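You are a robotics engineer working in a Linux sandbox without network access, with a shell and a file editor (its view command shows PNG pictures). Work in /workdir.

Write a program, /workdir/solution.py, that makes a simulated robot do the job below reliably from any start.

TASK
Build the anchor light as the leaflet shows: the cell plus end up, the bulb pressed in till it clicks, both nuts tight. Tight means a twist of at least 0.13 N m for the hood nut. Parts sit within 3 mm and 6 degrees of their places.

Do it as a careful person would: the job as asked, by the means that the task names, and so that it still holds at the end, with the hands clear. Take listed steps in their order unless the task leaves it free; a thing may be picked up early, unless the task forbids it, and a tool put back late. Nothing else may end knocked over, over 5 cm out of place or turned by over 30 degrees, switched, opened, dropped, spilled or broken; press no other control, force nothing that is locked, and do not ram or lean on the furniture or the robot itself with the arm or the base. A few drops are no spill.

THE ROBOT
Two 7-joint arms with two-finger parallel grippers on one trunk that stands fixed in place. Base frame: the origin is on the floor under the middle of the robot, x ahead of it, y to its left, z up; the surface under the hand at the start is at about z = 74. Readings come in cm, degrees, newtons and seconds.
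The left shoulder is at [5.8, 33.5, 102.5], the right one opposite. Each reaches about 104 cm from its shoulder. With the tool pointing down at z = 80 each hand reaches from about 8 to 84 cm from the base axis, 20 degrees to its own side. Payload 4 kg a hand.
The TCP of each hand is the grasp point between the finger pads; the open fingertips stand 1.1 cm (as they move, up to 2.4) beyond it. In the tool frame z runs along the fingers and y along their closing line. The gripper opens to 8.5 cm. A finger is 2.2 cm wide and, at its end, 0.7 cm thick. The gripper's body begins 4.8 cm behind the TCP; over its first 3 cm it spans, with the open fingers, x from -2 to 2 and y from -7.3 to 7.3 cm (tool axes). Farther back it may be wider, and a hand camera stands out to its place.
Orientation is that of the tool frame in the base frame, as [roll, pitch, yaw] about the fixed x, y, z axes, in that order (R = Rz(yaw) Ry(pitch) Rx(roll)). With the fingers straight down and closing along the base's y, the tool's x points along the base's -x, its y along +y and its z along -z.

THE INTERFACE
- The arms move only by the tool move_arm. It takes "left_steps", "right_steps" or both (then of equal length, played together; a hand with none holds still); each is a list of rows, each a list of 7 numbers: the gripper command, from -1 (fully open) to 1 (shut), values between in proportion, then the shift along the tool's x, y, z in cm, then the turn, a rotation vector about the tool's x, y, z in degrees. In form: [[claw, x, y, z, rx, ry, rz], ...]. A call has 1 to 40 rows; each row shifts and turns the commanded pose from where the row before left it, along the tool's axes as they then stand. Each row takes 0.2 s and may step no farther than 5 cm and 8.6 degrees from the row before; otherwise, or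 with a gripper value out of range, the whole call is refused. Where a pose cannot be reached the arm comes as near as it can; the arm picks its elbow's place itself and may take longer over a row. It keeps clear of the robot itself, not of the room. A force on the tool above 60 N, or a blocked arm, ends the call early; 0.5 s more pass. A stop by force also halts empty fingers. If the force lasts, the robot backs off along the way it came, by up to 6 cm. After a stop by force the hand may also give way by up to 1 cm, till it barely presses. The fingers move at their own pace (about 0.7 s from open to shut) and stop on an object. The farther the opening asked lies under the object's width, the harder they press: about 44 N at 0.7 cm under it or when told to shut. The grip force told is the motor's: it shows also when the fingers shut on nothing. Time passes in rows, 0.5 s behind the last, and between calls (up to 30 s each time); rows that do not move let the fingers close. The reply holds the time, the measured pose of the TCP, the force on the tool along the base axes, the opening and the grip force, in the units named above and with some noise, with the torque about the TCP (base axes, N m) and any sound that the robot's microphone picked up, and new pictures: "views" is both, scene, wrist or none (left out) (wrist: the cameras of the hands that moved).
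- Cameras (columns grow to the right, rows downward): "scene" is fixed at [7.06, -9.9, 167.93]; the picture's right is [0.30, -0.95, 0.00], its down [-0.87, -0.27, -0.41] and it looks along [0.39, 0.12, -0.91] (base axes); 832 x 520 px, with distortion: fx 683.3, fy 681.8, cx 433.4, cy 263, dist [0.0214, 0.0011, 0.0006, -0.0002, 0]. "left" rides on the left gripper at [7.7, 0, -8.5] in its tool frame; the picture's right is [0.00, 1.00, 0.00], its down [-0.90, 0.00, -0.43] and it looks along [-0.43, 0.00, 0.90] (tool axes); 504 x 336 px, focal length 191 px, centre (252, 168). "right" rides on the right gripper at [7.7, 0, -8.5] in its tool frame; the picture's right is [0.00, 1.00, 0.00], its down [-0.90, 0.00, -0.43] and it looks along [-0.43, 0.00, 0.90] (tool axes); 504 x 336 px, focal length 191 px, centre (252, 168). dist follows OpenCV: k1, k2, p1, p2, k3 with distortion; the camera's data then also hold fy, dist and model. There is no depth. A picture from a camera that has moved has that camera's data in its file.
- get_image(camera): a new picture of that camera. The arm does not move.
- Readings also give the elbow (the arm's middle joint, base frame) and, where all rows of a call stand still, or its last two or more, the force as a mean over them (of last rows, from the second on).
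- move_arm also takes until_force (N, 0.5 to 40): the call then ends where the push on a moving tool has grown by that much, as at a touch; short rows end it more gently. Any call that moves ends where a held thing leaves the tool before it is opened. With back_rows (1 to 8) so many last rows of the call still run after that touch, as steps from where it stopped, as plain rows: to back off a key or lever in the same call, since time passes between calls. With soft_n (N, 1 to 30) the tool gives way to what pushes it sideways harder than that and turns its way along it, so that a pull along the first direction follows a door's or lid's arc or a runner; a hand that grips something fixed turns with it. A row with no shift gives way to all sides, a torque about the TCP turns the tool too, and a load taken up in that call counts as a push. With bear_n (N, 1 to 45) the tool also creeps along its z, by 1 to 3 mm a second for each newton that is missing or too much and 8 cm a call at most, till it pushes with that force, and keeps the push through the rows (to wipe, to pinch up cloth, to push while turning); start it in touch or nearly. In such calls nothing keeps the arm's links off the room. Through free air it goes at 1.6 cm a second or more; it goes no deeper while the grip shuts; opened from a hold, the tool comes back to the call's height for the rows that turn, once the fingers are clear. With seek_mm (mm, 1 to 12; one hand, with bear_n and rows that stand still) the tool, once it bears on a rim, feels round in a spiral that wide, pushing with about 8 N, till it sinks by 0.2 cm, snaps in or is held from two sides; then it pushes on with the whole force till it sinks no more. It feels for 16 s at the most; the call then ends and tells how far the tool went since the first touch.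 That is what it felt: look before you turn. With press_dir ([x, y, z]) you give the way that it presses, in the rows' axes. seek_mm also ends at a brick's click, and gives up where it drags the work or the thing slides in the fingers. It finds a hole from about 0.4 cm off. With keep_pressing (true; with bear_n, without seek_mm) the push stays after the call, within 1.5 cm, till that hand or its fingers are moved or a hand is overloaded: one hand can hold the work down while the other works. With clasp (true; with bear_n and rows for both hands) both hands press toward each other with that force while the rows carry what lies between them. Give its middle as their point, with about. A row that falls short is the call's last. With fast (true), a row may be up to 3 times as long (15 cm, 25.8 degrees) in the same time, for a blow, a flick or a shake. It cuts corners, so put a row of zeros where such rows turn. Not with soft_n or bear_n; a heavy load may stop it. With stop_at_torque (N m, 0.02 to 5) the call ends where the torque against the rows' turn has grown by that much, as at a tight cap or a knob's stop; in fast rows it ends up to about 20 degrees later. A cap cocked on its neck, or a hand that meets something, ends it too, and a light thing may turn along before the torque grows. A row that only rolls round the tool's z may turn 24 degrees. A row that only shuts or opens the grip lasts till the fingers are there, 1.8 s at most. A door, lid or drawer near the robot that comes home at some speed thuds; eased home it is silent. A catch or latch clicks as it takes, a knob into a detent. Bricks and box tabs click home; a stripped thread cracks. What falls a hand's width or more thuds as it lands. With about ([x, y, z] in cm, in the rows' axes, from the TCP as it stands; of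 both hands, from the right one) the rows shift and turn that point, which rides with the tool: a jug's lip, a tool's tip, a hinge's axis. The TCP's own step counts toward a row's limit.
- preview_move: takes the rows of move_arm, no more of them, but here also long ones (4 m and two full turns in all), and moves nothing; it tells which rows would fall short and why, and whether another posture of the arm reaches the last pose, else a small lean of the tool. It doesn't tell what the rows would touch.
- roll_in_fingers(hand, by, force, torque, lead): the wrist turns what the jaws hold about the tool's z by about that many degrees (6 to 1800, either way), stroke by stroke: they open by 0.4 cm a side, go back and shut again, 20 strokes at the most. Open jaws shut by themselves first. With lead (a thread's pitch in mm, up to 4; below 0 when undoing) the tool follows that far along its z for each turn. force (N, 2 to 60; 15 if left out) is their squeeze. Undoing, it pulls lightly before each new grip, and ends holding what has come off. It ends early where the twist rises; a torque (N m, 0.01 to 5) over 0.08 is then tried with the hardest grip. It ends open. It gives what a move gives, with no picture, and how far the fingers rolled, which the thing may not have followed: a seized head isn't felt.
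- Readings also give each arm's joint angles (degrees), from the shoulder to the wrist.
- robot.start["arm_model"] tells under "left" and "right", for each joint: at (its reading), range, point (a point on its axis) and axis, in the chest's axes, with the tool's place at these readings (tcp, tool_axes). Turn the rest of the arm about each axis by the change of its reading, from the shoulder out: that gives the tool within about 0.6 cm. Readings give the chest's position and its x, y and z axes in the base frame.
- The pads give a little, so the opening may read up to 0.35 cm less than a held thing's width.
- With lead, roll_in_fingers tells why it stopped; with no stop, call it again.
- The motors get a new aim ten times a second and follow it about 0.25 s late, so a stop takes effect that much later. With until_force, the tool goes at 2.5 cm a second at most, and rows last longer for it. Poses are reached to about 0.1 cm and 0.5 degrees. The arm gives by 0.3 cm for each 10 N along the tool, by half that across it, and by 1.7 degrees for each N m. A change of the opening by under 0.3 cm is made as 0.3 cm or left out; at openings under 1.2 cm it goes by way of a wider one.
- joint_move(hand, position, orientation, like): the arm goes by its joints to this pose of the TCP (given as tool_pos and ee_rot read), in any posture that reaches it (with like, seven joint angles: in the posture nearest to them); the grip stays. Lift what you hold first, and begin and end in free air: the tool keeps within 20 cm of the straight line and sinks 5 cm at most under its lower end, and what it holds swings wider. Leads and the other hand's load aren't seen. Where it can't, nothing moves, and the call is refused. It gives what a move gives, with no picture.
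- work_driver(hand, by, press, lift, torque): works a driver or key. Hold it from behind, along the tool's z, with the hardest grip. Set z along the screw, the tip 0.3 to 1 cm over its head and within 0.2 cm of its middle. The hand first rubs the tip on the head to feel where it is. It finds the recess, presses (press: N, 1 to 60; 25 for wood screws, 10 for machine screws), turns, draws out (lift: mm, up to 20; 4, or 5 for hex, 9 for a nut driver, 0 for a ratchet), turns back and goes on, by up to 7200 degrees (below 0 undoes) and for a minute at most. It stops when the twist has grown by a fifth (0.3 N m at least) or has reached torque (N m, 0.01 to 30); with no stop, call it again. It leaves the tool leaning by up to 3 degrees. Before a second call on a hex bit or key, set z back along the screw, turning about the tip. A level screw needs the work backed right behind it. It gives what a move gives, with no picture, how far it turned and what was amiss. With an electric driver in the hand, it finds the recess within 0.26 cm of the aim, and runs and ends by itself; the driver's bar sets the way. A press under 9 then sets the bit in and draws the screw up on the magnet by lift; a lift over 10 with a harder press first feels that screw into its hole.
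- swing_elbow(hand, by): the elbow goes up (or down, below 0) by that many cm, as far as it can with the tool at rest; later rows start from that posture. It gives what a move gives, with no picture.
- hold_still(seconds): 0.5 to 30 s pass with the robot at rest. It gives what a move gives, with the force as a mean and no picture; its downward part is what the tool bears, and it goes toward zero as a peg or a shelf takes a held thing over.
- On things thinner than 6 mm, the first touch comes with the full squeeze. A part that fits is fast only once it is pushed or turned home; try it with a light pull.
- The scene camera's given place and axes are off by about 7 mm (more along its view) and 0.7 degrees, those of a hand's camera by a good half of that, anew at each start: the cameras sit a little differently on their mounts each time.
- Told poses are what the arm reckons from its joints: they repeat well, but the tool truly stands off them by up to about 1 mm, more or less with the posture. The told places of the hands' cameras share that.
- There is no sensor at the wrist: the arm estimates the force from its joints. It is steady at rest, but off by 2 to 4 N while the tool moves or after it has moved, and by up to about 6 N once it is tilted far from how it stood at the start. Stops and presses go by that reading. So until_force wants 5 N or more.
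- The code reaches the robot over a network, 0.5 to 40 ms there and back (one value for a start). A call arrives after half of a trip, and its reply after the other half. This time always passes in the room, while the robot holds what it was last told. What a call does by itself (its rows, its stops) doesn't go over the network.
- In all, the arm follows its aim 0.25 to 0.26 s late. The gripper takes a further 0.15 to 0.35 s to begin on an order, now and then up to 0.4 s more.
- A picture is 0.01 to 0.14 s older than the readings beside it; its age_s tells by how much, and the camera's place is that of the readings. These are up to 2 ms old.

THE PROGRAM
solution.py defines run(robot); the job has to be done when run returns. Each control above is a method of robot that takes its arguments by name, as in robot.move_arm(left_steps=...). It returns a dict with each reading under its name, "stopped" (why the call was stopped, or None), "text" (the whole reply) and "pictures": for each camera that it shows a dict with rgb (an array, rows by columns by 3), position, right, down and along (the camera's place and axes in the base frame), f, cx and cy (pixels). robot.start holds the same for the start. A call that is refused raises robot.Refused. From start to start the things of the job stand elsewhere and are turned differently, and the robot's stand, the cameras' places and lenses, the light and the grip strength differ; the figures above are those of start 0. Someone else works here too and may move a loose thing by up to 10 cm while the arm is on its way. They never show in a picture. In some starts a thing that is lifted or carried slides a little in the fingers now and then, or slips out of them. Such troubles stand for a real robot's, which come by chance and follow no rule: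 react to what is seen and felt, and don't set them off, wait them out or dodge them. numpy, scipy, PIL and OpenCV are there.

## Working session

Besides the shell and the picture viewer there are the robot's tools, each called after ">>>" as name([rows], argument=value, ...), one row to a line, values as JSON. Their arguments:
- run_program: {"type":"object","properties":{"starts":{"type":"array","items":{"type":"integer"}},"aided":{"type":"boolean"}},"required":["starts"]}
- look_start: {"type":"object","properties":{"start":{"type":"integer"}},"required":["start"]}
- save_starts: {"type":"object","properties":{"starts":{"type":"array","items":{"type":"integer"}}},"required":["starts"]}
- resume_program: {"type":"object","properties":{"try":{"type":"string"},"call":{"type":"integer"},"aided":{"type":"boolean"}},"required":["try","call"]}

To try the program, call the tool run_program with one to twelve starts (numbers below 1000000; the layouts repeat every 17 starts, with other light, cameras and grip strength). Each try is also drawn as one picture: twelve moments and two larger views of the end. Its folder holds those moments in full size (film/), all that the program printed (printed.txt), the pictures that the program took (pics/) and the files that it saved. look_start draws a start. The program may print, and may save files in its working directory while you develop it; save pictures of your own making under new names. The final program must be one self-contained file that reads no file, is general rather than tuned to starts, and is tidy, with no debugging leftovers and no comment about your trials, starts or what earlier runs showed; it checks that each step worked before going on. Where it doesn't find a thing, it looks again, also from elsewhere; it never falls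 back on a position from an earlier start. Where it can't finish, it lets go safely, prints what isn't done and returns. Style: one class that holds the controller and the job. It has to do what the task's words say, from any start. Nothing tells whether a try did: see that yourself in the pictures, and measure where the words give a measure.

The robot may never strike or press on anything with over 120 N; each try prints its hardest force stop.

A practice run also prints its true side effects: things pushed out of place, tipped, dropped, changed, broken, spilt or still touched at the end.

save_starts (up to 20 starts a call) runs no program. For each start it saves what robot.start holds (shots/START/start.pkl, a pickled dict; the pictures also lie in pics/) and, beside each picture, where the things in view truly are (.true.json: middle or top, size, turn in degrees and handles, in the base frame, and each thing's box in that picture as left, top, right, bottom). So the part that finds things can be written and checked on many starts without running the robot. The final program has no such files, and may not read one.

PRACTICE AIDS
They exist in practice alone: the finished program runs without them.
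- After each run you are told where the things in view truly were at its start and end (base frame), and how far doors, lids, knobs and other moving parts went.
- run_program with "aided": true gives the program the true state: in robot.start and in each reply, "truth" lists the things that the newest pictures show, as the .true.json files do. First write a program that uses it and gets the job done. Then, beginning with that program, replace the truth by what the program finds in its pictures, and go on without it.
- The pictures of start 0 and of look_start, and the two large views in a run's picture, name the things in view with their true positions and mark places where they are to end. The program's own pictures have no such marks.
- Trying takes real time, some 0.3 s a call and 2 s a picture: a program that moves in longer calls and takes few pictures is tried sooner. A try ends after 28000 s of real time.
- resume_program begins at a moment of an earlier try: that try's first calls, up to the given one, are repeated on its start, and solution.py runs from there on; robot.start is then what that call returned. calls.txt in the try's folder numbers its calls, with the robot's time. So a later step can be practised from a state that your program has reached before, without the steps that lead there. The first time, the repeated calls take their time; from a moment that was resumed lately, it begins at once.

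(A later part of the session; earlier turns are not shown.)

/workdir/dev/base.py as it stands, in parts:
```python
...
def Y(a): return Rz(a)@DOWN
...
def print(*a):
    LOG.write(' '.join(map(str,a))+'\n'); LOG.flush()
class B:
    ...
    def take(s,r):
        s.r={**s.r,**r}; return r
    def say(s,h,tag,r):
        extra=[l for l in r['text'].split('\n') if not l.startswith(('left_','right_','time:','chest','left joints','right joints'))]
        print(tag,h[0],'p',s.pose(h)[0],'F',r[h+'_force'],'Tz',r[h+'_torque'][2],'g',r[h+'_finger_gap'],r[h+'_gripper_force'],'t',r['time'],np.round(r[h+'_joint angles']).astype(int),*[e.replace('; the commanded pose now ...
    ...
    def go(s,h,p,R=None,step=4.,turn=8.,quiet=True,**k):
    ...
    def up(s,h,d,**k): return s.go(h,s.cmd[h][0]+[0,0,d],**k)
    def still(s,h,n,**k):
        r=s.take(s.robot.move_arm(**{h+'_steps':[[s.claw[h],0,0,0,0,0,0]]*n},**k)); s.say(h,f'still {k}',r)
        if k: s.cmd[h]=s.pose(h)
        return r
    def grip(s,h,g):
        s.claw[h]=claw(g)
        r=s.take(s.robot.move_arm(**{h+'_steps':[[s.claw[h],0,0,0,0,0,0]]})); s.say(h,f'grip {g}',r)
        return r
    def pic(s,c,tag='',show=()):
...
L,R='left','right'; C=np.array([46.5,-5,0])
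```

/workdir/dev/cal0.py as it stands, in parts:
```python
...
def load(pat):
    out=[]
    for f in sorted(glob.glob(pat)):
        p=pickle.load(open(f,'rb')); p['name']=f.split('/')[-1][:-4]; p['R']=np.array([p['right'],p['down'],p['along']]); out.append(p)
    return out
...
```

```bash
cd /workdir; for r in 005 006 007 008 009 010; do echo == $r; wc -l runs/${r}_start0/calls.txt; cut -c1-220 runs/${r}_start0/log.txt | tail -22; done; cat dev/e4.py; cat dev/e5.py; cat dev/e6.py
```

```text
== 005
53 runs/005_start0/calls.txt
   truth blue cell [34.6, 10.0, 77.9] 121.0 0 [74.9, 81.0]
grip 6 l p [34.56  9.98 87.96] F [0.6, 3.0, -1.5] Tz -0.01 g 6.04 0.0 t 6.8 [ 10  26 -38 115  22  46  59]
grip 0 l p [34.58 10.03 81.83] F [1.2, -0.8, -1.0] Tz 0.12 g 3.25 44.0 t 9.5 [ 15  33 -32 119  29  36  52]
go e[-0.05  0.02  0.31] l p [46.45 -4.98 82.31] F [-0.6, 1.0, 1.0] Tz 0.3 g 3.25 43.5 t 17.6 [ 26  51 -33  80  29  58  56] stopped in row 15 (left hand): force
grip 5 l p [46.45 -4.98 82.31] F [-0.6, 1.0, 0.8] Tz 0.29 g 4.96 0.0 t 18.9 [ 26  51 -33  80  29  58  56]
   truth blue cell [46.5, -5.0, 78.4] 121.0 0 [75.4, 81.5]
   truth anchor light base [46.5, -5.0, 82.4] -90.0 0 [74.9, 89.9]
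   truth lamp deck [57.6, 7.5, 76.9] -1.0 0 [74.9, 78.9]
   truth lamp deck [57.6, 7.5, 76.9] -1.0 0 [74.9, 78.9]
   truth lamp deck [57.6, 7.5, 76.9] -1.0 0 [74.9, 78.9]
grip 0 l p [57.68  7.49 80.05] F [-0.9, 1.2, -0.4] Tz -0.06 g 2.39 43.9 t 30.6 [  8  56 -38  75  36  61 101]
   truth lamp deck [57.6, 7.4, 93.8] -1.0 0 [91.8, 95.8]
   truth lamp deck [46.6, -5.1, 93.7] 90.0 0 [91.7, 95.7]
   truth lamp deck [46.6, -5.2, 90.9] 90.0 0 [88.9, 92.9]
go e[-0.04  0.01  2.06] l p [46.46 -4.99 85.06] F [-0.4, -0.8, 0.1] Tz 0.13 g 2.39 43.6 t 50.5 [ 32  46 -21  78  17  59   4] stopped in row 26 (left hand): force
   truth lamp deck [46.5, -5.1, 81.9] 91.0 0 [79.9, 83.9]
grip 4.5 l p [46.62 -5.04 85.06] F [0.3, -0.2, 1.5] Tz 0.12 g 4.48 0.0 t 53.6 [ 32  46 -21  78  17  60   5]
   truth lamp deck [46.5, -5.1, 81.9] 91.0 0 [79.9, 83.9]
   truth yellow bulb [36.9, 21.8, 74.9] 138.0 90 [73.6, 76.3]
== 006
111 runs/006_start0/calls.txt
[-0.  0.  1.]
go e[ 0.06 -0.11 -0.15] l p [45.29 -5.59 96.71] F [-0.6, 1.8, -0.5] Tz -0.09 g 1.88 17.4 t 89.8 [ 42  38 -35  86  59  75  65]
   truth yellow bulb [46.6, -5.1, 94.2] 155.0 1 [91.8, 96.6]
   truth yellow bulb [46.6, -5.1, 86.8] 155.0 1 [84.4, 89.1]
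go e[ 0.04 -0.06  1.01] l p [45.27 -5.54 87.37] F [0.7, 0.8, 1.2] Tz 0.09 g 1.88 16.7 t 106.2 [ 44  45 -31  93  66  66  53] stopped in row 13 (left hand): force
   truth yellow bulb [46.6, -5.1, 84.9] 155.0 1 [82.5, 87.3]
grip 3.2 l p [45.25 -5.53 87.51] F [-0.6, 2.6, 0.8] Tz -0.1 g 3.19 0.0 t 110.1 [ 45  45 -31  92  65  67  54]
   truth yellow bulb [46.6, -5.1, 84.6] 157.0 0 [82.2, 86.9]
   truth yellow bulb [46.6, -5.1, 84.6] 157.0 0 [82.2, 86.9]
grip 0 l p [44.32 -6.22 93.71] F [-34.9, -4.0, -1.0] Tz -2.98 g 0.0 35.5 t 118.4 [ 29  40 -34  77  26  68  33]
go e[-2.02 -1.31  5.89] l p [44.48 -6.31 93.39] F [-0.1, 0.7, -1.6] Tz -0.06 g 0.0 34.4 t 119.8 [ 28  39 -34  78  26  66  33] stopped in row 5 (left hand): force (hand on the other arm)
   truth yellow bulb [46.6, -5.1, 84.6] 157.0 0 [82.2, 86.9]
still {'bear_n': 8} l p [44.45 -6.26 91.9 ] F [-0.9, 1.8, 2.0] Tz 0.17 g 0.0 35.2 t 122.6 [ 28  40 -33  79  26  64  33]
still {'bear_n': 12} l p [44.58 -6.29 90.33] F [-2.6, 2.0, 1.6] Tz 0.07 g 0.0 35.4 t 124.3 [ 28  41 -33  80  27  62  32]
still {'bear_n': 16} l p [44.91 -6.32 88.84] F [0.8, 3.6, 6.5] Tz 0.06 g 0.0 35.0 t 126.0 [ 28  42 -32  82  27  59  32]
still {'bear_n': 20} l p [45.21 -6.43 87.36] F [0.1, 6.3, 10.5] Tz 0.2 g 0.0 35.3 t 127.7 [ 26  43 -33  83  27  56  32]
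still {'bear_n': 25} l p [45.36 -6.54 86.26] F [-0.5, 7.3, 20.4] Tz 0.1 g 0.0 33.4 t 129.4 [ 26  44 -33  85  27  53  32]
still {'bear_n': 30} l p [45.43 -6.62 86.22] F [-2.9, 10.9, 31.2] Tz 0.35 g 0.0 33.4 t 131.1 [ 27  44 -32  84  28  54  32]
still {'bear_n': 35} l p [45.44 -6.62 86.21] F [-3.6, 11.8, 34.3] Tz 0.36 g 0.0 33.9 t 132.8 [ 27  44 -32  84  28  54  31]
   truth yellow bulb [46.6, -4.9, 84.6] -178.0 1 [82.2, 87.0]
   truth lamp deck [46.6, -5.0, 82.3] 90.0 8 [79.5, 85.1]
   truth yellow bulb [47.0, -4.6, 85.1] 156.0 12 [82.6, 87.7]
== 007
151 runs/007_start0/calls.txt
   truth hood nut [35.2, -19.8, 75.9] -117.0 0 [74.9, 76.9]
   truth hood nut [60.2, -15.8, 75.9] 149.0 0 [74.9, 76.9]
go e[-0.04 -0.04  0.54] r p [46.46 -5.04 91.54] F [-0.9, 0.9, 0.1] Tz -0.01 g 2.89 43.9 t 154.5 [ 12  37 -37  88  24  64  36] stopped in row 14 (right hand): force
   truth lamp hood [46.5, -5.0, 88.6] 90.0 0 [86.8, 90.4]
   truth hood nut [35.2, -19.8, 75.9] -117.0 0 [74.9, 76.9]
   truth hood nut [60.2, -15.8, 75.9] 149.0 0 [74.9, 76.9]
grip 4 r p [46.47 -5.04 91.54] F [-0.8, 1.1, -0.2] Tz 0.0 g 4.01 0.1 t 156.6 [ 12  37 -37  88  24  64  36]
   truth ribbed lens [54.7, -22.8, 78.0] 163.0 0 [74.9, 81.1]
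   truth lamp hood [46.5, -5.0, 88.6] 90.0 0 [86.8, 90.4]
   truth hood nut [35.2, -19.8, 75.9] -117.0 0 [74.9, 76.9]
   truth hood nut [60.2, -15.8, 75.9] 149.0 0 [74.9, 76.9]
   truth hood nut [35.2, -19.8, 75.9] -117.0 0 [74.9, 76.9]
   truth hood nut [60.2, -15.8, 75.9] 149.0 0 [74.9, 76.9]
grip 0 r p [ 35.24 -19.81  77.94] F [-0.8, -0.7, 0.6] Tz -0.09 g 1.96 44.1 t 164.3 [  6  34 -24 129  34  24  32]
go e[ 0.01 -0.04 -5.32] r p [ 35.21 -19.84  90.68] F [-0.5, 0.4, 0.6] Tz -0.01 g 0.0 33.4 t 165.5 [ -9  18 -41 120  16  48  49] stopped in row 4 (right hand): the held thing left the tool; the commanded pose is now the m
   truth hood nut [36.5, -18.5, 75.9] -40.0 90 [74.5, 77.2]
   truth hood nut [60.2, -15.8, 75.9] 149.0 0 [74.9, 76.9]
   truth hood nut [36.5, -18.5, 75.9] -40.0 90 [74.5, 77.2]
   truth hood nut [60.2, -15.8, 75.9] 149.0 0 [74.9, 76.9]
go e[ 0.   -0.06  0.77] r p [46.5  -9.16 92.27] F [-0.5, -0.8, 1.7] Tz 0.09 g 0.0 32.8 t 172.8 [  7  34 -36  92  22  62  40] stopped in row 12 (right hand): force
   truth hood nut [36.5, -18.5, 75.9] -40.0 90 [74.5, 77.2]
   truth hood nut [60.2, -15.8, 75.9] 149.0 0 [74.9, 76.9]
== 008
170 runs/008_start0/calls.txt
   truth hood nut [43.4, -23.8, 75.9] -114.0 0 [74.9, 76.9]
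   truth hood nut [60.2, -15.8, 75.9] 149.0 0 [74.9, 76.9]
grip 0 r p [ 43.28 -23.65  78.08] F [-1.0, 3.4, 0.2] Tz -0.04 g 1.99 44.1 t 179.4 [ -4  38 -26 117  31  31  46]
go e[ -0.09   0.02 -11.79] r p [ 43.31 -23.78  83.21] F [0.5, 1.6, -0.7] Tz -0.17 g 0.0 35.5 t 183.1 [ -9  32 -31 115  26  39  51] stopped in row 1 (right hand): the held thing left the tool; the commanded pose is now th
grip 4.5 r p [ 43.32 -23.79  83.21] F [0.6, 1.5, -0.8] Tz -0.16 g 4.52 0.0 t 184.6 [ -9  32 -31 115  26  39  51]
   truth hood nut [44.4, -18.9, 75.9] -102.0 90 [74.5, 77.2]
   truth hood nut [60.2, -15.8, 75.9] 148.0 0 [74.9, 76.9]
grip 0 r p [ 44.39 -18.87  77.99] F [-0.7, -0.2, 0.1] Tz -0.07 g 1.99 43.5 t 191.9 [  2  40 -26 113  31  34  41]
   truth hood nut [46.5, -9.2, 91.9] -89.0 90 [90.6, 93.3]
   truth hood nut [60.2, -15.8, 75.9] 148.0 0 [74.9, 76.9]
go e[-0.02 -0.06  1.53] r p [46.48 -9.16 93.03] F [0.1, 1.1, 1.4] Tz 0.1 g 1.99 43.8 t 201.7 [  8  33 -35  91  20  63  42] stopped in row 8 (right hand): force
   truth hood nut [46.5, -9.2, 90.9] -89.0 90 [89.5, 92.3]
   truth hood nut [60.2, -15.8, 75.9] 148.0 0 [74.9, 76.9]
roll r p [46.55 -9.03 92.86] F [-0.7, 0.2, -0.8] Tz -0.04 g 0.0 35.3 t 227.5 [ 41  28  16  92  -9  60 -22] heard: thud fingers rolled: 270.0 strokes: 2 stopped: the grip shut on nothing
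   truth hood nut [50.9, -16.2, 75.9] 149.0 90 [74.5, 77.2]
   truth hood nut [60.2, -15.8, 75.9] 148.0 0 [74.9, 76.9]
roll r p [46.55 -9.03 92.86] F [-0.8, 0.1, -0.8] Tz -0.05 g 0.0 35.6 t 230.5 [ 41  28  16  92  -9  60 -22] fingers rolled: 0.0 strokes: 0 stopped: the jaws are shut, and hold nothing
   truth hood nut [50.9, -16.2, 75.9] 149.0 90 [74.5, 77.2]
   truth hood nut [60.2, -15.8, 75.9] 148.0 0 [74.9, 76.9]
roll r p [46.55 -9.03 92.86] F [-0.8, 0.2, -0.7] Tz -0.05 g 0.0 35.6 t 233.5 [ 41  28  16  92  -9  60 -22] fingers rolled: 0.0 strokes: 0 stopped: the jaws are shut, and hold nothing
   truth hood nut [50.9, -16.2, 75.9] 149.0 90 [74.5, 77.2]
   truth hood nut [60.2, -15.8, 75.9] 148.0 0 [74.9, 76.9]
== 009
196 runs/009_start0/calls.txt
   truth hood nut [60.2, -15.8, 75.9] 148.0 0 [74.9, 76.9]
grip 4 r p [ 46.76 -17.74  81.23] F [-0.6, 0.8, 0.4] Tz -0.11 g 4.01 0.0 t 215.9 [ 26  53 -14  81  28  79  19]
   truth hood nut [43.9, -13.7, 75.9] -89.0 90 [74.5, 77.2]
   truth hood nut [60.2, -15.8, 75.9] 148.0 0 [74.9, 76.9]
go e[ 1.78 -3.2   2.91] r p [ 45.68 -16.9   81.06] F [-2.0, 2.3, 4.1] Tz 0.03 g 4.01 0.0 t 220.5 [  1  38 -29 110  26  37  44] stops so far: 1, the hardest at 99 N stopped in row 2 (right hand): the force on the tool pas
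grip 0 r p [ 45.71 -16.93  81.12] F [-1.3, 0.0, 4.0] Tz 0.02 g 0.0 35.1 t 221.6 [  2  38 -28 109  27  38  43] stops so far: 1, the hardest at 99 N
   truth hood nut [43.9, -13.7, 75.9] -89.0 90 [74.5, 77.2]
   truth hood nut [60.2, -15.8, 75.9] 149.0 0 [74.9, 76.9]
   truth hood nut [43.9, -13.7, 75.9] -89.0 90 [74.5, 77.2]
   truth hood nut [60.2, -15.8, 75.9] 149.0 0 [74.9, 76.9]
go e[0.17 0.   0.79] r p [46.67 -9.1  92.29] F [-0.1, 0.2, 1.1] Tz -0.04 g 0.0 35.7 t 232.6 [  8  32 -34  93  20  60  41] stops so far: 1, the hardest at 99 N stopped in row 11 (right hand): force
   truth hood nut [43.9, -13.7, 75.9] -89.0 90 [74.5, 77.2]
   truth hood nut [60.2, -15.8, 75.9] 149.0 0 [74.9, 76.9]
roll r p [46.68 -9.09 92.29] F [0.1, 0.4, 0.5] Tz -0.03 g 0.0 35.4 t 235.6 [  8  32 -34  93  20  60  41] stops so far: 1, the hardest at 99 N fingers rolled: 0.0 strokes: 0 stopped: the jaws are shut, and hold nothing
   truth hood nut [43.9, -13.7, 75.9] -89.0 90 [74.5, 77.2]
   truth hood nut [60.2, -15.8, 75.9] 149.0 0 [74.9, 76.9]
roll r p [46.67 -9.09 92.29] F [0.1, 0.5, 0.5] Tz -0.03 g 0.0 35.7 t 238.7 [  8  32 -34  93  20  60  41] stops so far: 1, the hardest at 99 N fingers rolled: 0.0 strokes: 0 stopped: the jaws are shut, and hold nothing
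   truth hood nut [43.9, -13.7, 75.9] -89.0 90 [74.5, 77.2]
   truth hood nut [60.2, -15.8, 75.9] 149.0 0 [74.9, 76.9]
roll r p [46.67 -9.09 92.29] F [0.1, 0.4, 0.6] Tz -0.05 g 0.0 35.8 t 241.7 [  8  32 -34  93  20  60  41] stops so far: 1, the hardest at 99 N fingers rolled: 0.0 strokes: 0 stopped: the jaws are shut, and hold nothing
   truth hood nut [43.9, -13.7, 75.9] -89.0 90 [74.5, 77.2]
   truth hood nut [60.2, -15.8, 75.9] 149.0 0 [74.9, 76.9]
== 010
158 runs/010_start0/calls.txt
grip 4.2 r p [46.4  -5.01 95.24] F [-0.2, -0.1, 0.4] Tz -0.17 g 4.05 0.5 t 169.3 [ 12  34 -38  84  22  69  37]
   truth hood nut [35.2, -19.8, 75.9] -117.0 0 [74.9, 76.9]
   truth hood nut [51.6, -18.8, 75.9] 152.0 0 [74.9, 76.9]
grip 0 r p [ 51.61 -18.8   78.3 ] F [-1.4, -1.2, 2.4] Tz -0.18 g 2.07 43.5 t 177.3 [ -6  48 -37  98  38  46  71]
   truth hood nut [35.2, -19.8, 75.9] -117.0 0 [74.9, 76.9]
   truth hood nut [46.4, -9.2, 91.6] 94.0 81 [90.1, 93.1]
go e[-0.08 -0.03  1.84] r p [46.42 -9.13 93.34] F [-1.6, -0.1, 2.4] Tz 0.06 g 2.07 44.1 t 186.5 [  7  33 -37  91  22  64  41] stopped in row 6 (right hand): force
   truth hood nut [35.2, -19.8, 75.9] -117.0 0 [74.9, 76.9]
   truth hood nut [46.4, -9.2, 90.9] 94.0 81 [89.4, 92.4]
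roll r p [46.41 -9.09 93.1 ] F [-0.8, 0.1, 1.0] Tz 0.02 g 0.0 35.5 t 212.0 [ 42  28  17  92  -9  61 -23] heard: thud fingers rolled: 270.0 strokes: 2 stopped: the grip shut on nothing
   truth hood nut [35.2, -19.8, 75.9] -117.0 0 [74.9, 76.9]
   truth hood nut [38.4, -16.5, 75.9] 35.0 90 [74.5, 77.2]
roll r p [46.42 -9.09 93.1 ] F [-0.8, 0.1, 0.9] Tz 0.01 g 0.0 35.8 t 215.0 [ 42  28  17  92  -9  61 -23] fingers rolled: 0.0 strokes: 0 stopped: the jaws are shut, and hold nothing
   truth hood nut [35.2, -19.8, 75.9] -117.0 0 [74.9, 76.9]
   truth hood nut [38.4, -16.5, 75.9] 35.0 90 [74.5, 77.2]
roll r p [46.42 -9.09 93.1 ] F [-0.8, 0.1, 0.9] Tz 0.02 g 0.0 36.0 t 218.0 [ 42  28  17  92  -9  61 -23] fingers rolled: 0.0 strokes: 0 stopped: the jaws are shut, and hold nothing
   truth hood nut [35.2, -19.8, 75.9] -117.0 0 [74.9, 76.9]
   truth hood nut [38.4, -16.5, 75.9] 35.0 90 [74.5, 77.2]
def run(robot):
    b=B(robot); b.pic(L,'bulb',['bulb']); c,yaw=b.where('bulb'); a=az(yaw-90); c[2]=74.95
    al=55; Rg=lean(a,al); g=c+a*.9; d=0.0+2.35-0.35
    p=g-Rg[:,2]*d; p[2]+=0.2
    b.grip(L,4); b.go(L,p-Rg[:,2]*3+[0,0,4],Rg); b.go(L,p-Rg[:,2]*3); b.go(L,p,step=.5,until_force=6);b.grip(L,1.6)
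    p,Rg=b.pose(L); cin=Rg.T@(c-p); ain=Rg.T@a
    b.up(L,18)
    Rp=lean(az(20),-(90-al))
    def at(z): return C+[0,0,z+2.35]-Rp@cin
    b.go(L,at(92),Rp)
    b.go(L,at(84.6)); b.pic(L,'bulbover',['bulb'])
    b.go(L,at(81.5),step=.2,until_force=6); b.pic(L,'bulbin',['bulb'])
    b.grip(L,3.2); b.go(L,b.cmd[L][0]-Rp[:,2]*6); b.up(L,4)
    b.go(L,C+[0,0,94],Y(90)); b.pic(L,'bulbtop',['bulb']); b.grip(L,0); 
    b.go(L,C+[0,0,87.5],step=.3,until_force=6); b.pic('scene','press',['bulb'])
    for f in (8,12,16,20,25,30,35):
        r=b.still(L,6,bear_n=f)
        if 'click' in r['text']: break
    b.up(L,5); b.pic(L,'pressed',['bulb','deck'])
    b.go(L,[40,40,102],Y(30))
    b.go(R,[52,-22,92],Y(-60)); b.pic(R,'lens',['lens']); c,_=b.where('lens')
    b.go(R,[c[0],c[1],86]); b.pic(R,'lens',['lens']); c,_=b.where('lens')
    b.go(R,[c[0],c[1],81.3]); b.pic(R,'lens'); b.grip(R,5.2); b.up(R,17); b.pic(R,'lensheld',['lens'])
    b.go(R,C+[0,0,98.3],Y(-70)); b.go(R,C+[0,0,94]); b.pic(R,'lensover',['lens'])
    b.go(R,C+[0,0,87.5],step=.4,until_force=6); b.pic(R,'lensin',['lens']); b.grip(R,7); b.up(R,8); b.pic(R,'lensdone',['lens','hood'])
    c,yaw=b.where('hood'); g=yaw-90-90
    b.go(R,[c[0],c[1],95],Y(g)); b.grip(R,4.5); b.go(R,[c[0],c[1],84]); b.pic(R,'hood',['hood']); c,yaw=b.where('hood'); g=yaw-90-90
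    b.go(R,[c[0],c[1],79.6],Y(g)); b.pic(R,'hood'); b.grip(R,0); b.up(R,17); b.pic(R,'hoodheld',['hood'])
    b.go(R,C+[0,0,96.6],Y(-90)); b.go(R,C+[0,0,95]); b.pic(R,'hoodover',['hood'])
    b.go(R,C+[0,0,91],step=.3,until_force=6); b.pic(R,'hoodin',['hood']); b.grip(R,4); b.up(R,4); b.pic(R,'hooddone',['hood','lens'])
    b.go(R,[35.2,-19.8,96],Y(-90)); b.go(R,[35.2,-19.8,82]); b.pic(R,'nut',['nut'])
    c=np.array(min([t['centre'] for t in b.seen if 'nut' in t['name']]))
    b.go(R,[c[0],c[1],78.0]); b.grip(R,0); b.up(R,18); b.pic(R,'nutheld',['nut'])
    b.go(R,C+[0,-4.1,96]); b.go(R,C+[0,-4.1,94]); b.pic(R,'nutover',['nut'])
    b.go(R,C+[0,-4.1,91.5],step=.2,until_force=5); b.pic(R,'nuton',['nut'])
def pick(b,h,name,z,yawf,opening,shut,near=None):
    def find():
        ts=[t for t in b.seen if t['name'].endswith(name) and t['centre'][2]<82]
        t=min(ts,key=lambda t:np.hypot(*(np.array(t['centre'][:2])-near))); return np.array(t['centre']),t['yaw'],t['tilt']
    for k in range(4):
        b.grip(h,opening); b.go(h,[*near,95]); b.pic(h,name); c,yaw,tilt=find()
        b.go(h,[c[0],c[1],z+4],Y(yawf(yaw))); b.pic(h,name,[name]); c,yaw,tilt=find()
        b.go(h,[c[0],c[1],z],Y(yawf(yaw))); b.grip(h,shut)
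        r=b.up(h,5,step=.5)
        if not r['stopped']: r=b.up(h,12,step=2)
        if not r['stopped']: return
def run(robot):
    b=B(robot)
    pick(b,R,'lens',81.3,lambda y:-60,8.5,5.1,[55,-22.5])
    b.go(R,C+[0,0,98.3],Y(-70),step=2); b.go(R,C+[0,0,94]); b.pic(R,'lensover',['lens'])
    b.go(R,C+[0,0,87.5],step=.4,until_force=6); b.pic(R,'lensin',['lens']); b.grip(R,7); b.up(R,8); b.pic(R,'lensdone',['lens'])
    pick(b,R,'hood',79.6,lambda y:y-180,4.5,0,[57,-4])
    b.go(R,C+[0,0,96.6],Y(-90),step=2); b.go(R,C+[0,0,95]); b.pic(R,'hoodover',['hood'])
    b.go(R,C+[0,0,91],step=.3,until_force=6); b.pic(R,'hoodin',['hood']); b.grip(R,4); b.up(R,4); b.pic(R,'hooddone',['hood','lens'])
    pick(b,R,'nut',78.0,lambda y:-90,4.5,0,[35,-20])
    b.go(R,C+[0,-4.1,96],step=2); b.go(R,C+[0,-4.1,94]); b.pic(R,'nutover',['nut'])
    b.go(R,C+[0,-4.1,91.5],step=.2,until_force=5); b.pic(R,'nuton',['nut'])
    for i in range(3):
        r=b.take(robot.roll_in_fingers(hand=R,by=720,torque=.18,lead=1.0)); b.say(R,'roll',r); b.pic(R,'rolled',['nut'])
def run(robot):
    b=B(robot); b.up(R,2)
    for near in ([60,-16],[35,-20],[60,-16],[35,-20]):
        b.grip(R,4.2); b.go(R,[*near,97],Y(-60)); b.pic(R,'nut')
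        f=lambda:min([t for t in b.seen if 'nut' in t['name'] and t['centre'][2]<80],key=lambda t:np.hypot(*(np.array(t['centre'][:2])-near)))
        c=f()['centre']; b.go(R,[c[0],c[1],82]); b.pic(R,'nut',['nut']); c=f()['centre']
        if f()['tilt']>5: b.up(R,15); continue
        b.go(R,[c[0],c[1],78.15]); b.grip(R,0)
        if not b.up(R,18,step=1)['stopped']: break
    b.go(R,C+[0,-4.1,96],Y(-90),step=2); b.go(R,C+[0,-4.1,94]); b.pic(R,'nutover',['nut'])
    b.go(R,C+[0,-4.1,91.5],step=.2,until_force=5); b.pic(R,'nuton',['nut'])
    for i in range(3):
        r=b.take(robot.roll_in_fingers(hand=R,by=720,torque=.18,lead=1.0)); b.say(R,'roll',r); b.pic(R,'rolled',['nut'])
```

```bash
cd /workdir; cat > dev/e8.py <<'E'
def find(b,name,near,zmax=82):
    ts=[t for t in b.seen if t['name'].endswith(name) and t['centre'][2]<zmax]
    t=min(ts,key=lambda t:np.hypot(*(np.array(t['centre'][:2])-near))); return np.array(t['centre']),t['yaw'],t['tilt']
def pick(b,h,name,z,yawf,opening,shut,near,top=97):
    for k in range(4):
        b.grip(h,opening); b.go(h,[*near,top],Y(yawf(0,False))); b.pic(h,name); c,yaw,tilt=find(b,name,near); near=c[:2]
        b.go(h,[c[0],c[1],z+4],Y(yawf(yaw,True))); b.pic(h,name,[name]); c,yaw,tilt=find(b,name,near); near=c[:2]
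        b.go(h,[c[0],c[1],z],Y(yawf(yaw,True))); b.grip(h,shut)
        r=b.up(h,5,step=.5)
        if not r['stopped']: r=b.up(h,top-z-5,step=2)
        if not r['stopped']: return
        b.go(h,[*near,top])
def run(robot):
    b=B(robot); C=np.array([46.5,0,0]); b.go(L,[40,45,106],Y(30)); b.go(R,[40,-45,106],Y(-30))
    pick(b,R,'cell',81.9,lambda y,k:-90,6,0,[32,-7],99)
    b.go(R,C+[0,0,99],Y(-60)); b.go(R,C+[0,0,88]); b.go(R,C+[0,0,81.5],step=.5,until_force=8); b.grip(R,5); b.up(R,14); b.go(R,[40,-45,106],Y(-30))
    pick(b,L,'deck',80,lambda y,k:y+120 if k else 100,4.5,0,[48,15])
    b.go(L,C+[0,0,97],Y(90+120-180)); b.go(L,C+[0,0,95]); b.pic(L,'deckover',['deck']); b.go(L,C+[0,0,84],step=.4,until_force=8); b.pic(L,'deck',['deck']); b.grip(L,4.5); b.up(L,12); b.go(L,[40,45,106],Y(30))
    pick(b,R,'lens',81.3,lambda y,k:-90,8,5.1,[58,4],99)
    b.go(R,C+[0,0,99],Y(-70),step=2); b.go(R,C+[0,0,94]); b.go(R,C+[0,0,87.5],step=.4,until_force=6); b.pic(R,'lensin',['lens']); b.grip(R,7); b.up(R,9)
    pick(b,R,'hood',79.6,lambda y,k:y-180 if k else -74,4.5,0,[34,8])
    b.go(R,C+[0,0,97],Y(-90),step=2); b.go(R,C+[0,0,95]); b.pic(R,'hoodover',['hood'])
    b.go(R,C+[0,0,91],step=.3,until_force=6); b.pic(R,'hoodin',['hood']); b.grip(R,4); b.up(R,4); b.pic(R,'hooddone',['hood','lens'])
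    pick(b,R,'nut',78.15,lambda y,k:-90,4.5,0,[47,-19])
    b.go(R,C+[0,-4.1,97],step=2); b.go(R,C+[0,-4.1,94]); b.pic(R,'nutover',['nut'])
    b.go(R,C+[0,-4.1,91.5],step=.2,until_force=5); b.pic(R,'nuton',['nut'])
    for i in range(12):
        r=b.take(robot.roll_in_fingers(hand=R,by=360,torque=.18,lead=1.0)); b.say(R,'roll',r); b.pic(R,'rolled',['nut'])
        if 'tight' in r['text'] or 'nothing' in r['text'] or 'twist' in r['text']: break
E
cat dev/base.py dev/e8.py > solution.py
```

```text
(no output)
```

>>> run_program(starts=[4], aided=true)

```text
start 4: the program ran to its end; ended at 338 s after 116 calls; force stops 0; side effects: none; picture: runs/012_start4/film.png
truly, at the start (base frame, cm): blue cell middle [32.0, -7.0, 77.9], turned -24.0 degrees; lamp deck middle [48.4, 14.8, 76.9], turned -17.0 degrees; ribbed lens middle [57.7, 4.2, 78.0], turned -10.0 degrees; lamp hood middle [34.4, 7.6, 76.7], turned 106.0 degrees; yellow bulb middle [59.4, 21.0, 75.8], turned -78.0 degrees; hood nut middle [52.0, -15.5, 75.9], turned -31.0 degrees; hood nut middle [47.4, -19.1, 75.9], turned -77.0 degrees; anchor light base middle [46.5, 0.0, 82.4], turned -90.0 degrees; anchor light kit board middle [46.5, 0.0, 74.8], turned -90.0 degrees; anchor light leaflet middle [74.2, 10.5, 87.3], turned -93.0 degrees
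truly, at the end (base frame, cm): blue cell middle [46.5, 0.0, 78.4], turned 6.0 degrees; lamp deck middle [42.3, 13.8, 76.9], turned -19.0 degrees; ribbed lens middle [46.7, -0.1, 83.0], turned 9.0 degrees; lamp hood middle [46.6, -0.1, 87.4], turned 90.0 degrees; yellow bulb middle [59.3, 21.0, 75.8], turned -167.0 degrees; hood nut middle [52.0, -15.5, 75.9], turned -31.0 degrees; hood nut middle [46.5, -4.2, 89.7], turned -64.0 degrees; anchor light base middle [46.5, -0.1, 82.4], turned -90.0 degrees; anchor light kit board middle [46.5, 0.0, 74.8], turned -90.0 degrees; anchor light leaflet middle [74.2, 10.5, 87.3], turned -93.0 degrees
```

```bash
cd /workdir; cut -c1-260 runs/012_start4/log.txt | grep -v "^grip [4-9]" | tail -70
```

```text
   truth blue cell [32.0, -7.0, 77.9] -24.0 0 [74.9, 81.0]
grip 0 r p [31.95 -7.05 81.92] F [-1.1, 1.1, 1.0] Tz 0.13 g 3.28 36.8 t 14.7 [ 37  29 -11 119  10  32  36]
go e[-0.05 -0.02  0.91] r p [46.45 -0.02 82.41] F [1.3, -0.6, 1.6] Tz 0.19 g 3.28 37.0 t 25.2 [ 30  44 -15  88  14  51  70] stopped in row 13 (right hand): force
   truth lamp deck [43.1, 13.9, 76.9] -22.0 0 [74.9, 78.9]
grip 0 l p [43.23 13.91 80.3 ] F [0.1, 1.6, 7.1] Tz 0.03 g 2.16 27.4 t 46.5 [ 35  35  12 111 -12  35  66]
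   truth lamp deck [42.3, 13.8, 76.9] -19.0 0 [74.9, 78.9]
go e[ 0.06  0.05 -0.01] l p [46.56  0.05 83.99] F [-0.3, 0.7, 1.5] Tz 0.15 g 0.0 26.9 t 61.2 [ 39  41   0  87   0  52 111]
   truth lamp deck [42.3, 13.8, 76.9] -19.0 0 [74.9, 78.9]
   truth ribbed lens [57.7, 4.2, 78.0] -10.0 0 [74.9, 81.1]
go e[ 0.06  0.03 -0.05] r p [46.56  0.03 87.45] F [-0.3, 1.6, 0.3] Tz 0.14 g 5.52 17.3 t 93.5 [ 31  39 -14  85  10  57  63]
   truth ribbed lens [46.6, 0.0, 84.2] 10.0 0 [81.1, 87.3]
   truth lamp hood [34.4, 7.6, 76.7] 106.0 0 [74.9, 78.5]
grip 0 r p [34.38  7.57 79.64] F [0.0, 0.2, 0.5] Tz 0.1 g 2.88 36.9 t 104.8 [ 47  43 -12  95  12  43  41]
   truth lamp hood [46.4, 0.0, 92.1] 90.0 0 [90.3, 93.9]
go e[-0.02 -0.02 -0.09] r p [46.48 -0.02 90.91] F [-0.6, 0.5, -1.5] Tz 0.27 g 2.88 36.9 t 116.5 [34 36 -9 82  6 62 47]
   truth lamp hood [46.5, 0.0, 88.0] 90.0 0 [86.1, 89.8]
   truth ribbed lens [46.6, 0.0, 83.0] 9.0 0 [79.9, 86.1]
   truth lamp hood [46.6, 0.0, 87.5] 90.0 2 [85.6, 89.5]
   truth hood nut [52.0, -15.5, 75.9] -31.0 0 [74.9, 76.9]
   truth hood nut [47.4, -19.1, 75.9] -77.0 0 [74.9, 76.9]
grip 0 r p [ 47.26 -19.11  78.23] F [1.4, -1.0, 0.9] Tz -0.01 g 1.95 36.3 t 129.2 [ 14  39  -6 108   7  34  65]
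   truth hood nut [52.0, -15.5, 75.9] -31.0 0 [74.9, 76.9]
   truth hood nut [46.5, -4.0, 91.8] -65.0 1 [90.8, 92.8]
go e[ 0.01 -0.06  1.1 ] r p [46.51 -4.16 92.6 ] F [0.2, 0.5, 1.8] Tz 0.11 g 1.95 36.8 t 140.4 [ 29  32 -10  86   6  62  50] stopped in row 10 (right hand): force
   truth hood nut [52.0, -15.5, 75.9] -31.0 0 [74.9, 76.9]
   truth hood nut [46.5, -4.1, 90.3] -66.0 0 [89.3, 91.3]
roll r p [46.54 -4.02 92.47] F [0.1, 1.2, 0.9] Tz 0.06 g 2.96 0.2 t 163.9 [  54   33   30   87  -17   64 -111] fingers rolled: 360.0 strokes: 3
   truth hood nut [52.0, -15.5, 75.9] -31.0 0 [74.9, 76.9]
   truth hood nut [46.6, -4.1, 90.2] -67.0 0 [89.2, 91.2]
roll r p [46.59 -4.15 92.45] F [-1.5, 0.8, 0.3] Tz 0.09 g 2.96 0.1 t 196.4 [  54   34   30   87  -18   64 -111] fingers rolled: 360.0 strokes: 3
   truth hood nut [52.0, -15.5, 75.9] -31.0 0 [74.9, 76.9]
   truth hood nut [46.6, -4.1, 90.1] -67.0 0 [89.1, 91.1]
roll r p [46.59 -4.12 92.36] F [0.1, 0.5, -0.5] Tz 0.05 g 2.96 0.1 t 229.4 [  54   34   30   87  -18   64 -111] fingers rolled: 360.0 strokes: 3
   truth hood nut [52.0, -15.5, 75.9] -31.0 0 [74.9, 76.9]
   truth hood nut [46.6, -4.1, 90.0] -67.0 0 [89.0, 91.0]
roll r p [46.58 -4.18 92.38] F [-1.0, -0.1, 0.9] Tz 0.1 g 2.96 0.1 t 262.1 [  53   34   30   86  -18   65 -111] fingers rolled: 360.0 strokes: 3
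   truth hood nut [52.0, -15.5, 75.9] -31.0 0 [74.9, 76.9]
   truth hood nut [46.5, -4.1, 89.9] -68.0 0 [88.9, 90.9]
roll r p [46.58 -4.2  92.31] F [-0.8, 1.2, 0.2] Tz 0.09 g 2.96 0.1 t 295.2 [  53   34   30   86  -18   66 -110] fingers rolled: 360.0 strokes: 3
   truth hood nut [52.0, -15.5, 75.9] -31.0 0 [74.9, 76.9]
   truth hood nut [46.5, -4.2, 89.8] -68.0 0 [88.8, 90.8]
roll r p [46.59 -4.16 92.26] F [-1.0, 1.7, 0.3] Tz 0.12 g 2.96 0.1 t 336.6 [ 47  33  20  86 -13  64 -67] fingers rolled: 335.0 strokes: 4 stopped: the twist at the wrist rose to the torque asked for
   truth hood nut [52.0, -15.5, 75.9] -31.0 0 [74.9, 76.9]
   truth hood nut [46.5, -4.2, 89.7] -64.0 0 [88.7, 90.7]
```

```bash
cd /workdir; tail -4 runs/012_start4/calls.txt | cut -c1-200; cat > dev/e9.py <<'E'
def run(robot):
    b=B(robot); b.pic(R,'n',['nut'])
    for tq in (.1,.15,.2,.25,.3,.4,.5,.7):
        b.grip(R,0); b.still(R,4); t0=b.r['right_torque'][2]; y0=b.r['right_ee_rot'][2]
        r=b.take(robot.move_arm(right_steps=[[1,0,0,0,0,0,1.0]]*30,stop_at_torque=tq)); b.say(R,f'turn {tq}',r)
        b.still(R,4); print('   dT',b.r['right_torque'][2]-t0,'dyaw',b.r['right_ee_rot'][2]-y0)
        b.grip(R,3); b.pic(R,'n',['nut'])
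E
cat dev/base.py dev/e9.py > solution.py
```

```text
113 296.2 s get_image
114 336.6 s roll_in_fingers
115 337.7 s hold_still
116 337.7 s get_image
```

>>> resume_program(try="012_start4", call=116, aided=true)

```text
start 4: the program ran to its end; ended at 410 s after 58 calls; force stops 0; side effects: none; picture: runs/013_start4/film.png
truly, at the start (base frame, cm): blue cell middle [32.0, -7.0, 77.9], turned -24.0 degrees; lamp deck middle [48.4, 14.8, 76.9], turned -17.0 degrees; ribbed lens middle [57.7, 4.2, 78.0], turned -10.0 degrees; lamp hood middle [34.4, 7.6, 76.7], turned 106.0 degrees; yellow bulb middle [59.4, 21.0, 75.8], turned -78.0 degrees; hood nut middle [52.0, -15.5, 75.9], turned -31.0 degrees; hood nut middle [47.4, -19.1, 75.9], turned -77.0 degrees; anchor light base middle [46.5, 0.0, 82.4], turned -90.0 degrees; anchor light kit board middle [46.5, 0.0, 74.8], turned -90.0 degrees; anchor light leaflet middle [74.2, 10.5, 87.3], turned -93.0 degrees
truly, at the end (base frame, cm): blue cell middle [46.5, 0.0, 78.4], turned 6.0 degrees; lamp deck middle [42.3, 13.8, 76.9], turned -19.0 degrees; ribbed lens middle [46.7, -0.1, 83.0], turned 9.0 degrees; lamp hood middle [46.6, -0.1, 87.4], turned 90.0 degrees; yellow bulb middle [59.3, 21.0, 75.8], turned -167.0 degrees; hood nut middle [52.0, -15.5, 75.9], turned -31.0 degrees; hood nut middle [46.5, -4.1, 89.7], turned -66.0 degrees; anchor light base middle [46.5, 0.0, 82.4], turned -90.0 degrees; anchor light kit board middle [46.5, 0.0, 74.8], turned -90.0 degrees; anchor light leaflet middle [74.2, 10.5, 87.3], turned -93.0 degrees
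```

```bash
cd /workdir; cut -c1-230 runs/013_start4/log.txt | grep -v "52.0, -15.5" | grep -v "^grip"
```

```text
   truth hood nut [46.5, -4.2, 89.7] -64.0 0 [88.7, 90.7]
still {} r p [46.59 -4.15 92.26] F [-1.1, 1.8, 0.4] Tz 0.1 g 1.95 36.4 t 341.4 [ 47  33  20  86 -13  64 -67]
turn 0.1 r p [46.59 -4.15 92.26] F [-0.1, -0.4, -0.3] Tz 0.03 g 1.95 37.1 t 342.4 [ 47  33  20  86 -13  64 -67] stopped in row 3 (right hand): the torque grew by the amount asked; the commanded pose is now the measured one
still {} r p [46.59 -4.15 92.26] F [-0.2, -0.4, 0.0] Tz 0.03 g 1.91 37.0 t 343.8 [ 47  33  20  86 -13  64 -67]
   dT -0.07 dyaw -0.29999999999999716
   truth hood nut [46.5, -4.2, 89.7] -65.0 0 [88.7, 90.7]
still {} r p [46.59 -4.15 92.26] F [0.1, -0.5, -0.2] Tz 0.15 g 1.91 36.6 t 348.6 [ 47  33  20  86 -13  64 -67]
turn 0.15 r p [46.58 -4.15 92.26] F [0.7, -0.4, 1.1] Tz 0.04 g 1.95 37.2 t 349.6 [ 47  33  20  86 -13  64 -68] stopped in row 3 (right hand): the torque grew by the amount asked; the commanded pose is now the measured one
still {} r p [46.58 -4.15 92.26] F [0.5, -0.5, 1.1] Tz 0.08 g 1.95 37.3 t 351.0 [ 47  33  20  86 -13  64 -68]
   dT -0.06999999999999999 dyaw -0.7999999999999972
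   truth hood nut [46.5, -4.2, 89.7] -65.0 0 [88.7, 90.7]
still {} r p [46.58 -4.15 92.27] F [0.4, -0.5, 1.4] Tz 0.07 g 1.95 37.0 t 355.6 [ 47  33  20  86 -13  64 -68]
turn 0.2 r p [46.57 -4.14 92.27] F [0.8, 1.1, 0.7] Tz 0.04 g 1.95 36.5 t 356.6 [ 47  33  20  86 -13  64 -68] stopped in row 3 (right hand): the torque grew by the amount asked; the commanded pose is now the measured one
still {} r p [46.57 -4.14 92.27] F [1.0, 1.1, 0.7] Tz 0.07 g 1.95 36.6 t 357.9 [ 47  33  20  86 -13  64 -68]
   dT 0.0 dyaw -0.5
   truth hood nut [46.5, -4.2, 89.7] -65.0 0 [88.7, 90.7]
still {} r p [46.57 -4.14 92.27] F [0.9, 1.1, 0.6] Tz 0.09 g 1.95 36.8 t 362.6 [ 47  33  20  86 -13  64 -68]
turn 0.25 r p [46.57 -4.14 92.27] F [0.5, 1.8, -0.6] Tz 0.05 g 1.95 36.8 t 363.6 [ 47  33  20  86 -13  64 -68] stopped in row 3 (right hand): the torque grew by the amount asked; the commanded pose is now the measured one
still {} r p [46.57 -4.14 92.27] F [0.4, 1.8, -0.6] Tz 0.11 g 1.95 36.7 t 364.9 [ 47  33  20  86 -13  64 -68]
   dT 0.020000000000000004 dyaw -0.3999999999999986
   truth hood nut [46.5, -4.2, 89.7] -65.0 0 [88.7, 90.7]
still {} r p [46.57 -4.14 92.28] F [0.3, 1.8, -0.6] Tz 0.13 g 1.95 36.7 t 369.6 [ 47  33  20  86 -13  64 -68]
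turn 0.3 r p [46.56 -4.14 92.27] F [-0.7, -0.3, -0.1] Tz 0.06 g 1.95 36.8 t 370.6 [ 48  33  20  86 -13  64 -69] stopped in row 3 (right hand): the torque grew by the amount asked; the commanded pose is now the measured one
still {} r p [46.56 -4.14 92.27] F [-0.6, -0.3, 0.0] Tz 0.08 g 1.95 36.8 t 371.9 [ 48  33  20  86 -13  64 -69]
   dT -0.05 dyaw -0.29999999999999716
   truth hood nut [46.5, -4.2, 89.7] -65.0 0 [88.7, 90.7]
still {} r p [46.56 -4.14 92.28] F [-0.9, -0.4, 0.2] Tz 0.15 g 1.95 36.9 t 376.6 [ 48  33  20  86 -13  64 -68]
turn 0.4 r p [46.56 -4.14 92.28] F [-0.1, 0.6, 0.3] Tz 0.2 g 1.95 36.6 t 378.2 [ 48  33  21  87 -13  64 -70] stopped in row 4 (right hand): the torque grew by the amount asked; the commanded pose is now the measured one
still {} r p [46.56 -4.14 92.28] F [0.1, 0.4, 0.2] Tz 0.23 g 1.95 36.6 t 379.5 [ 48  33  21  87 -13  64 -70]
   dT 0.08000000000000002 dyaw -1.8000000000000043
   truth hood nut [46.5, -4.2, 89.7] -65.0 0 [88.7, 90.7]
still {} r p [46.55 -4.14 92.28] F [0.0, 0.4, 0.2] Tz 0.24 g 1.95 36.8 t 384.4 [ 48  33  21  87 -13  64 -70]
turn 0.5 r p [46.57 -4.13 92.27] F [0.8, 0.0, 1.4] Tz 0.09 g 2.04 36.7 t 391.7 [ 52  34  28  87 -18  64 -96]
still {} r p [46.57 -4.13 92.27] F [0.8, 0.0, 1.4] Tz 0.05 g 2.04 37.0 t 393.0 [ 52  34  28  87 -18  64 -96]
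   dT -0.19 dyaw -29.9
   truth hood nut [46.5, -4.1, 89.7] -65.0 0 [88.7, 90.7]
still {} r p [46.58 -4.12 92.28] F [0.9, 1.1, 0.5] Tz 0.0 g 2.04 36.8 t 397.9 [ 52  34  28  87 -18  64 -96]
turn 0.7 r p [46.58 -4.11 92.27] F [0.8, 0.3, -1.2] Tz 0.38 g 2.08 36.6 t 406.0 [  56   35   35   87  -22   66 -122]
still {} r p [46.58 -4.11 92.27] F [0.1, -0.1, -1.0] Tz 0.36 g 2.08 36.9 t 407.3 [  56   35   35   87  -22   66 -122]
   dT 0.36 dyaw -29.60000000000001
   truth hood nut [46.5, -4.1, 89.7] -66.0 0 [88.7, 90.7]
```

```bash
cd /workdir; python3 - <<'E'
import pickle,glob,numpy as np
from scipy.spatial.transform import Rotation as Ro
np.set_printoptions(precision=2,suppress=True,linewidth=200)
s=pickle.load(open('shots/0/start.pkl','rb'))
for h in('left','right'):
    m=s['arm_model'][h]
    print(h,m.keys() if isinstance(m,dict) else type(m))
    for j in m['joints']: print(j)
    print(m['tcp'])
for k in range(17):
    s=pickle.load(open(f'shots/{k}/start.pkl','rb'))
    print(k,*[f"{np.round(s[h+'_tool_pos']).astype(int)} {np.round(s[h+'_ee_rot']).astype(int)} {np.round(s[h+'_joint angles']).astype(int)}" for h in('left','right')],s['chest position'])
E
```

```text
left dict_keys(['at', 'range', 'point', 'axis', 'slides', 'tcp', 'tool_axes'])Traceback (most recent call last):
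  File "<stdin>", line 8, in <module>
KeyError: 'joints'
```

```bash
cd /workdir; python3 - <<'E'
import pickle,glob,numpy as np
from scipy.spatial.transform import Rotation as Ro
np.set_printoptions(precision=2,suppress=True,linewidth=200)
s=pickle.load(open('shots/0/start.pkl','rb'))
m=s['arm_model']['left']
print(m['range']);P=np.array(m['point']);A=np.array(m['axis']);print(np.c_[P,A]);print(m['tcp'],s['left_elbow'],s['left_tool_pos'])
print('upper',np.linalg.norm(P[3]-P[1]),'fore',np.linalg.norm(P[5]-P[3]),'hand',np.linalg.norm(m['tcp']-P[5]))
for k in range(17):
    s=pickle.load(open(f'shots/{k}/start.pkl','rb'))
    f=lambda v:' '.join(str(int(round(x))) for x in v)
    print(k,*[f"| {f(s[h+'_tool_pos'])}; {f(s[h+'_ee_rot'])}; {f(s[h+'_joint angles'])}" for h in('left','right')],'|',f(s['chest position']))
E
```

```text
[[-175.0, 175.0], [-126.0, 126.0], [-175.0, 175.0], [2.0, 145.0], [-175.0, 175.0], [-117.0, 117.0], [-175.0, 175.0]]
[[  6.    33.   -12.84   0.     0.    -1.  ]
 [  5.85  33.52   0.    -0.28   0.96   0.  ]
 [ 13.37  36.41  19.44   0.37   0.11   0.92]
 [ 20.66  38.24  39.1    0.64   0.7   -0.33]
 [ 35.4   23.52  38.31   0.73  -0.69  -0.05]
 [ 43.09  16.24  37.8    0.69   0.73   0.  ]
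 [ 43.07  16.24  21.05  -0.     0.    -1.  ]]
[43.06, 16.24, 6.85] [20.69, 38.16, 141.61] [43.07, 16.24, 109.34]
upper 42.076412632257515 fore 31.44510931766656 hand 30.950014539576546
0 | 43 16 109; 180 0 -180; -16 22 -61 82 20 87 137 | 50 -29 100; -180 0 -180; -30 30 -55 88 25 75 152 | 0 0 102
1 | 42 18 110; -180 0 -180; -6 15 -38 82 9 86 148 | 52 -14 102; 180 0 -180; -1 33 -40 74 21 80 142 | 0 0 102
2 | 53 13 102; 180 0 -180; 1 33 -39 73 20 80 142 | 53 -42 102; 180 0 -180; 22 32 58 81 -27 82 -145 | 0 0 102
3 | 44 14 106; -180 0 -180; 6 19 -30 84 9 79 144 | 46 -29 104; -180 0 -180; -44 38 -86 91 38 86 136 | 0 0 102
4 | 43 17 106; 180 0 180; -2 16 -34 88 9 78 147 | 49 -23 102; 180 0 180; -23 31 -59 85 27 79 142 | 0 0 102
5 | 43 33 111; 180 0 -180; -54 36 -97 85 36 98 141 | 45 -9 103; -180 0 -180; 13 24 -28 82 12 76 138 | 0 0 102
6 | 44 12 105; 180 0 -180; 6 21 -32 83 11 79 141 | 41 -21 111; -180 0 -180; -33 20 -74 85 20 89 140 | 0 0 102
7 | 49 24 102; -180 0 180; -31 37 -74 88 36 83 135 | 45 -11 110; 180 0 -180; 9 21 -31 74 11 88 141 | 0 0 102
8 | 48 26 106; 180 0 -180; 140 -37 94 86 37 91 135 | 52 -15 101; 180 0 -180; -1 32 -39 76 20 78 142 | 0 0 102
9 | 46 30 109; -180 0 180; 132 -44 77 87 43 101 130 | 44 -13 110; 180 0 180; 9 19 -27 76 8 87 144 | 0 0 102
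10 | 43 16 111; -180 0 180; 1 15 -32 80 8 88 148 | 49 -24 103; 180 0 180; -24 27 -53 87 22 77 148 | 0 0 102
11 | 50 51 106; 180 0 180; 9 28 53 76 -22 86 -138 | 38 2 108; 180 0 -180; 51 22 4 72 -2 86 134 | 0 0 102
12 | 53 41 103; 180 0 180; 28 35 68 80 -32 86 -142 | 53 -13 103; 180 0 -180; 3 32 -35 71 18 82 143 | 0 0 102
13 | 48 25 107; -180 0 180; -7 18 -24 83 7 80 163 | 45 -8 111; -180 0 180; 19 22 -21 68 8 91 142 | 0 0 102
14 | 45 8 106; -180 0 -180; 18 23 -21 78 8 81 141 | 43 -33 107; 180 0 -180; -53 36 -92 91 36 91 141 | 0 0 102
15 | 37 -4 105; -180 0 -180; 52 24 4 74 -2 81 132 | 46 -43 106; 180 0 180; 27 19 56 89 -16 81 -150 | 0 0 102
16 | 50 31 103; 180 0 -180; -35 30 -60 84 26 81 154 | 44 -13 111; 180 0 -180; 6 19 -32 75 10 88 143 | 0 0 102
```

```bash
cd /workdir; python3 - <<'E'
import pickle,glob,numpy as np
from scipy.spatial.transform import Rotation as Ro
np.set_printoptions(precision=3,suppress=True,linewidth=200)
for k in (0,3,7,12,16):
    s=pickle.load(open(f'shots/{k}/start.pkl','rb'))
    for h in('left','right'):
        p=s['pictures'][h];R=Ro.from_euler('xyz',s[h+'_ee_rot'],degrees=True).as_matrix()
        print(k,h,R.T@(np.array(p['position'])-s[h+'_tool_pos']),R.T@p['along'],p['f'],p['cx'],p['cy'],p['position'],p['along'])
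print({k:type(v).__name__ for k,v in p.items()})
E
```

```text
0 left [ 7.71 -0.06 -8.48] [-0.43   0.     0.903] 191.1 252.0 168.0 [ 35.36  16.18 117.82] [ 0.43   0.    -0.903]
0 right [ 7.625 -0.02  -8.367] [-0.431  0.     0.902] 191.1 252.0 168.0 [ 42.24 -29.04 108.63] [ 0.43  -0.    -0.903]
3 left [ 7.64  -0.002 -8.5  ] [-0.43   0.001  0.903] 191.1 252.0 168.0 [ 36.26  13.52 114.24] [ 0.43   0.    -0.903]
3 right [ 7.69  0.07 -8.38] [-0.43   0.001  0.903] 191.1 252.0 168.0 [ 38.17 -29.08 112.01] [ 0.43   0.001 -0.903]
7 left [ 7.685  0.07  -8.503] [-0.429 -0.001  0.903] 191.1 252.0 168.0 [ 40.89  24.34 110.31] [ 0.431 -0.001 -0.902]
7 right [ 7.76  0.01 -8.37] [-0.429 -0.001  0.903] 191.1 252.0 168.0 [ 36.91 -10.89 118.16] [ 0.429 -0.001 -0.903]
12 left [ 7.655 -0.085 -8.474] [-0.43  -0.001  0.903] 191.1 252.0 168.0 [ 45.46  41.15 111.59] [ 0.432  0.    -0.902]
12 right [ 7.62  0.02 -8.36] [-0.431 -0.001  0.903] 191.1 252.0 168.0 [ 45.09 -13.14 111.58] [ 0.431 -0.001 -0.903]
16 left [ 7.62  0.03 -8.5 ] [-0.431 -0.001  0.902] 191.1 252.0 168.0 [ 42.64  31.51 111.79] [ 0.431 -0.001 -0.902]
16 right [ 7.735  0.064 -8.334] [-0.43  -0.     0.903] 191.1 252.0 168.0 [ 36.41 -12.76 119.09] [ 0.432  0.    -0.902]
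{'position': 'ndarray', 'right': 'ndarray', 'down': 'ndarray', 'along': 'ndarray', 'f': 'float', 'cx': 'float', 'cy': 'float', 'age_s': 'float', 'rgb': 'ndarray'}
```

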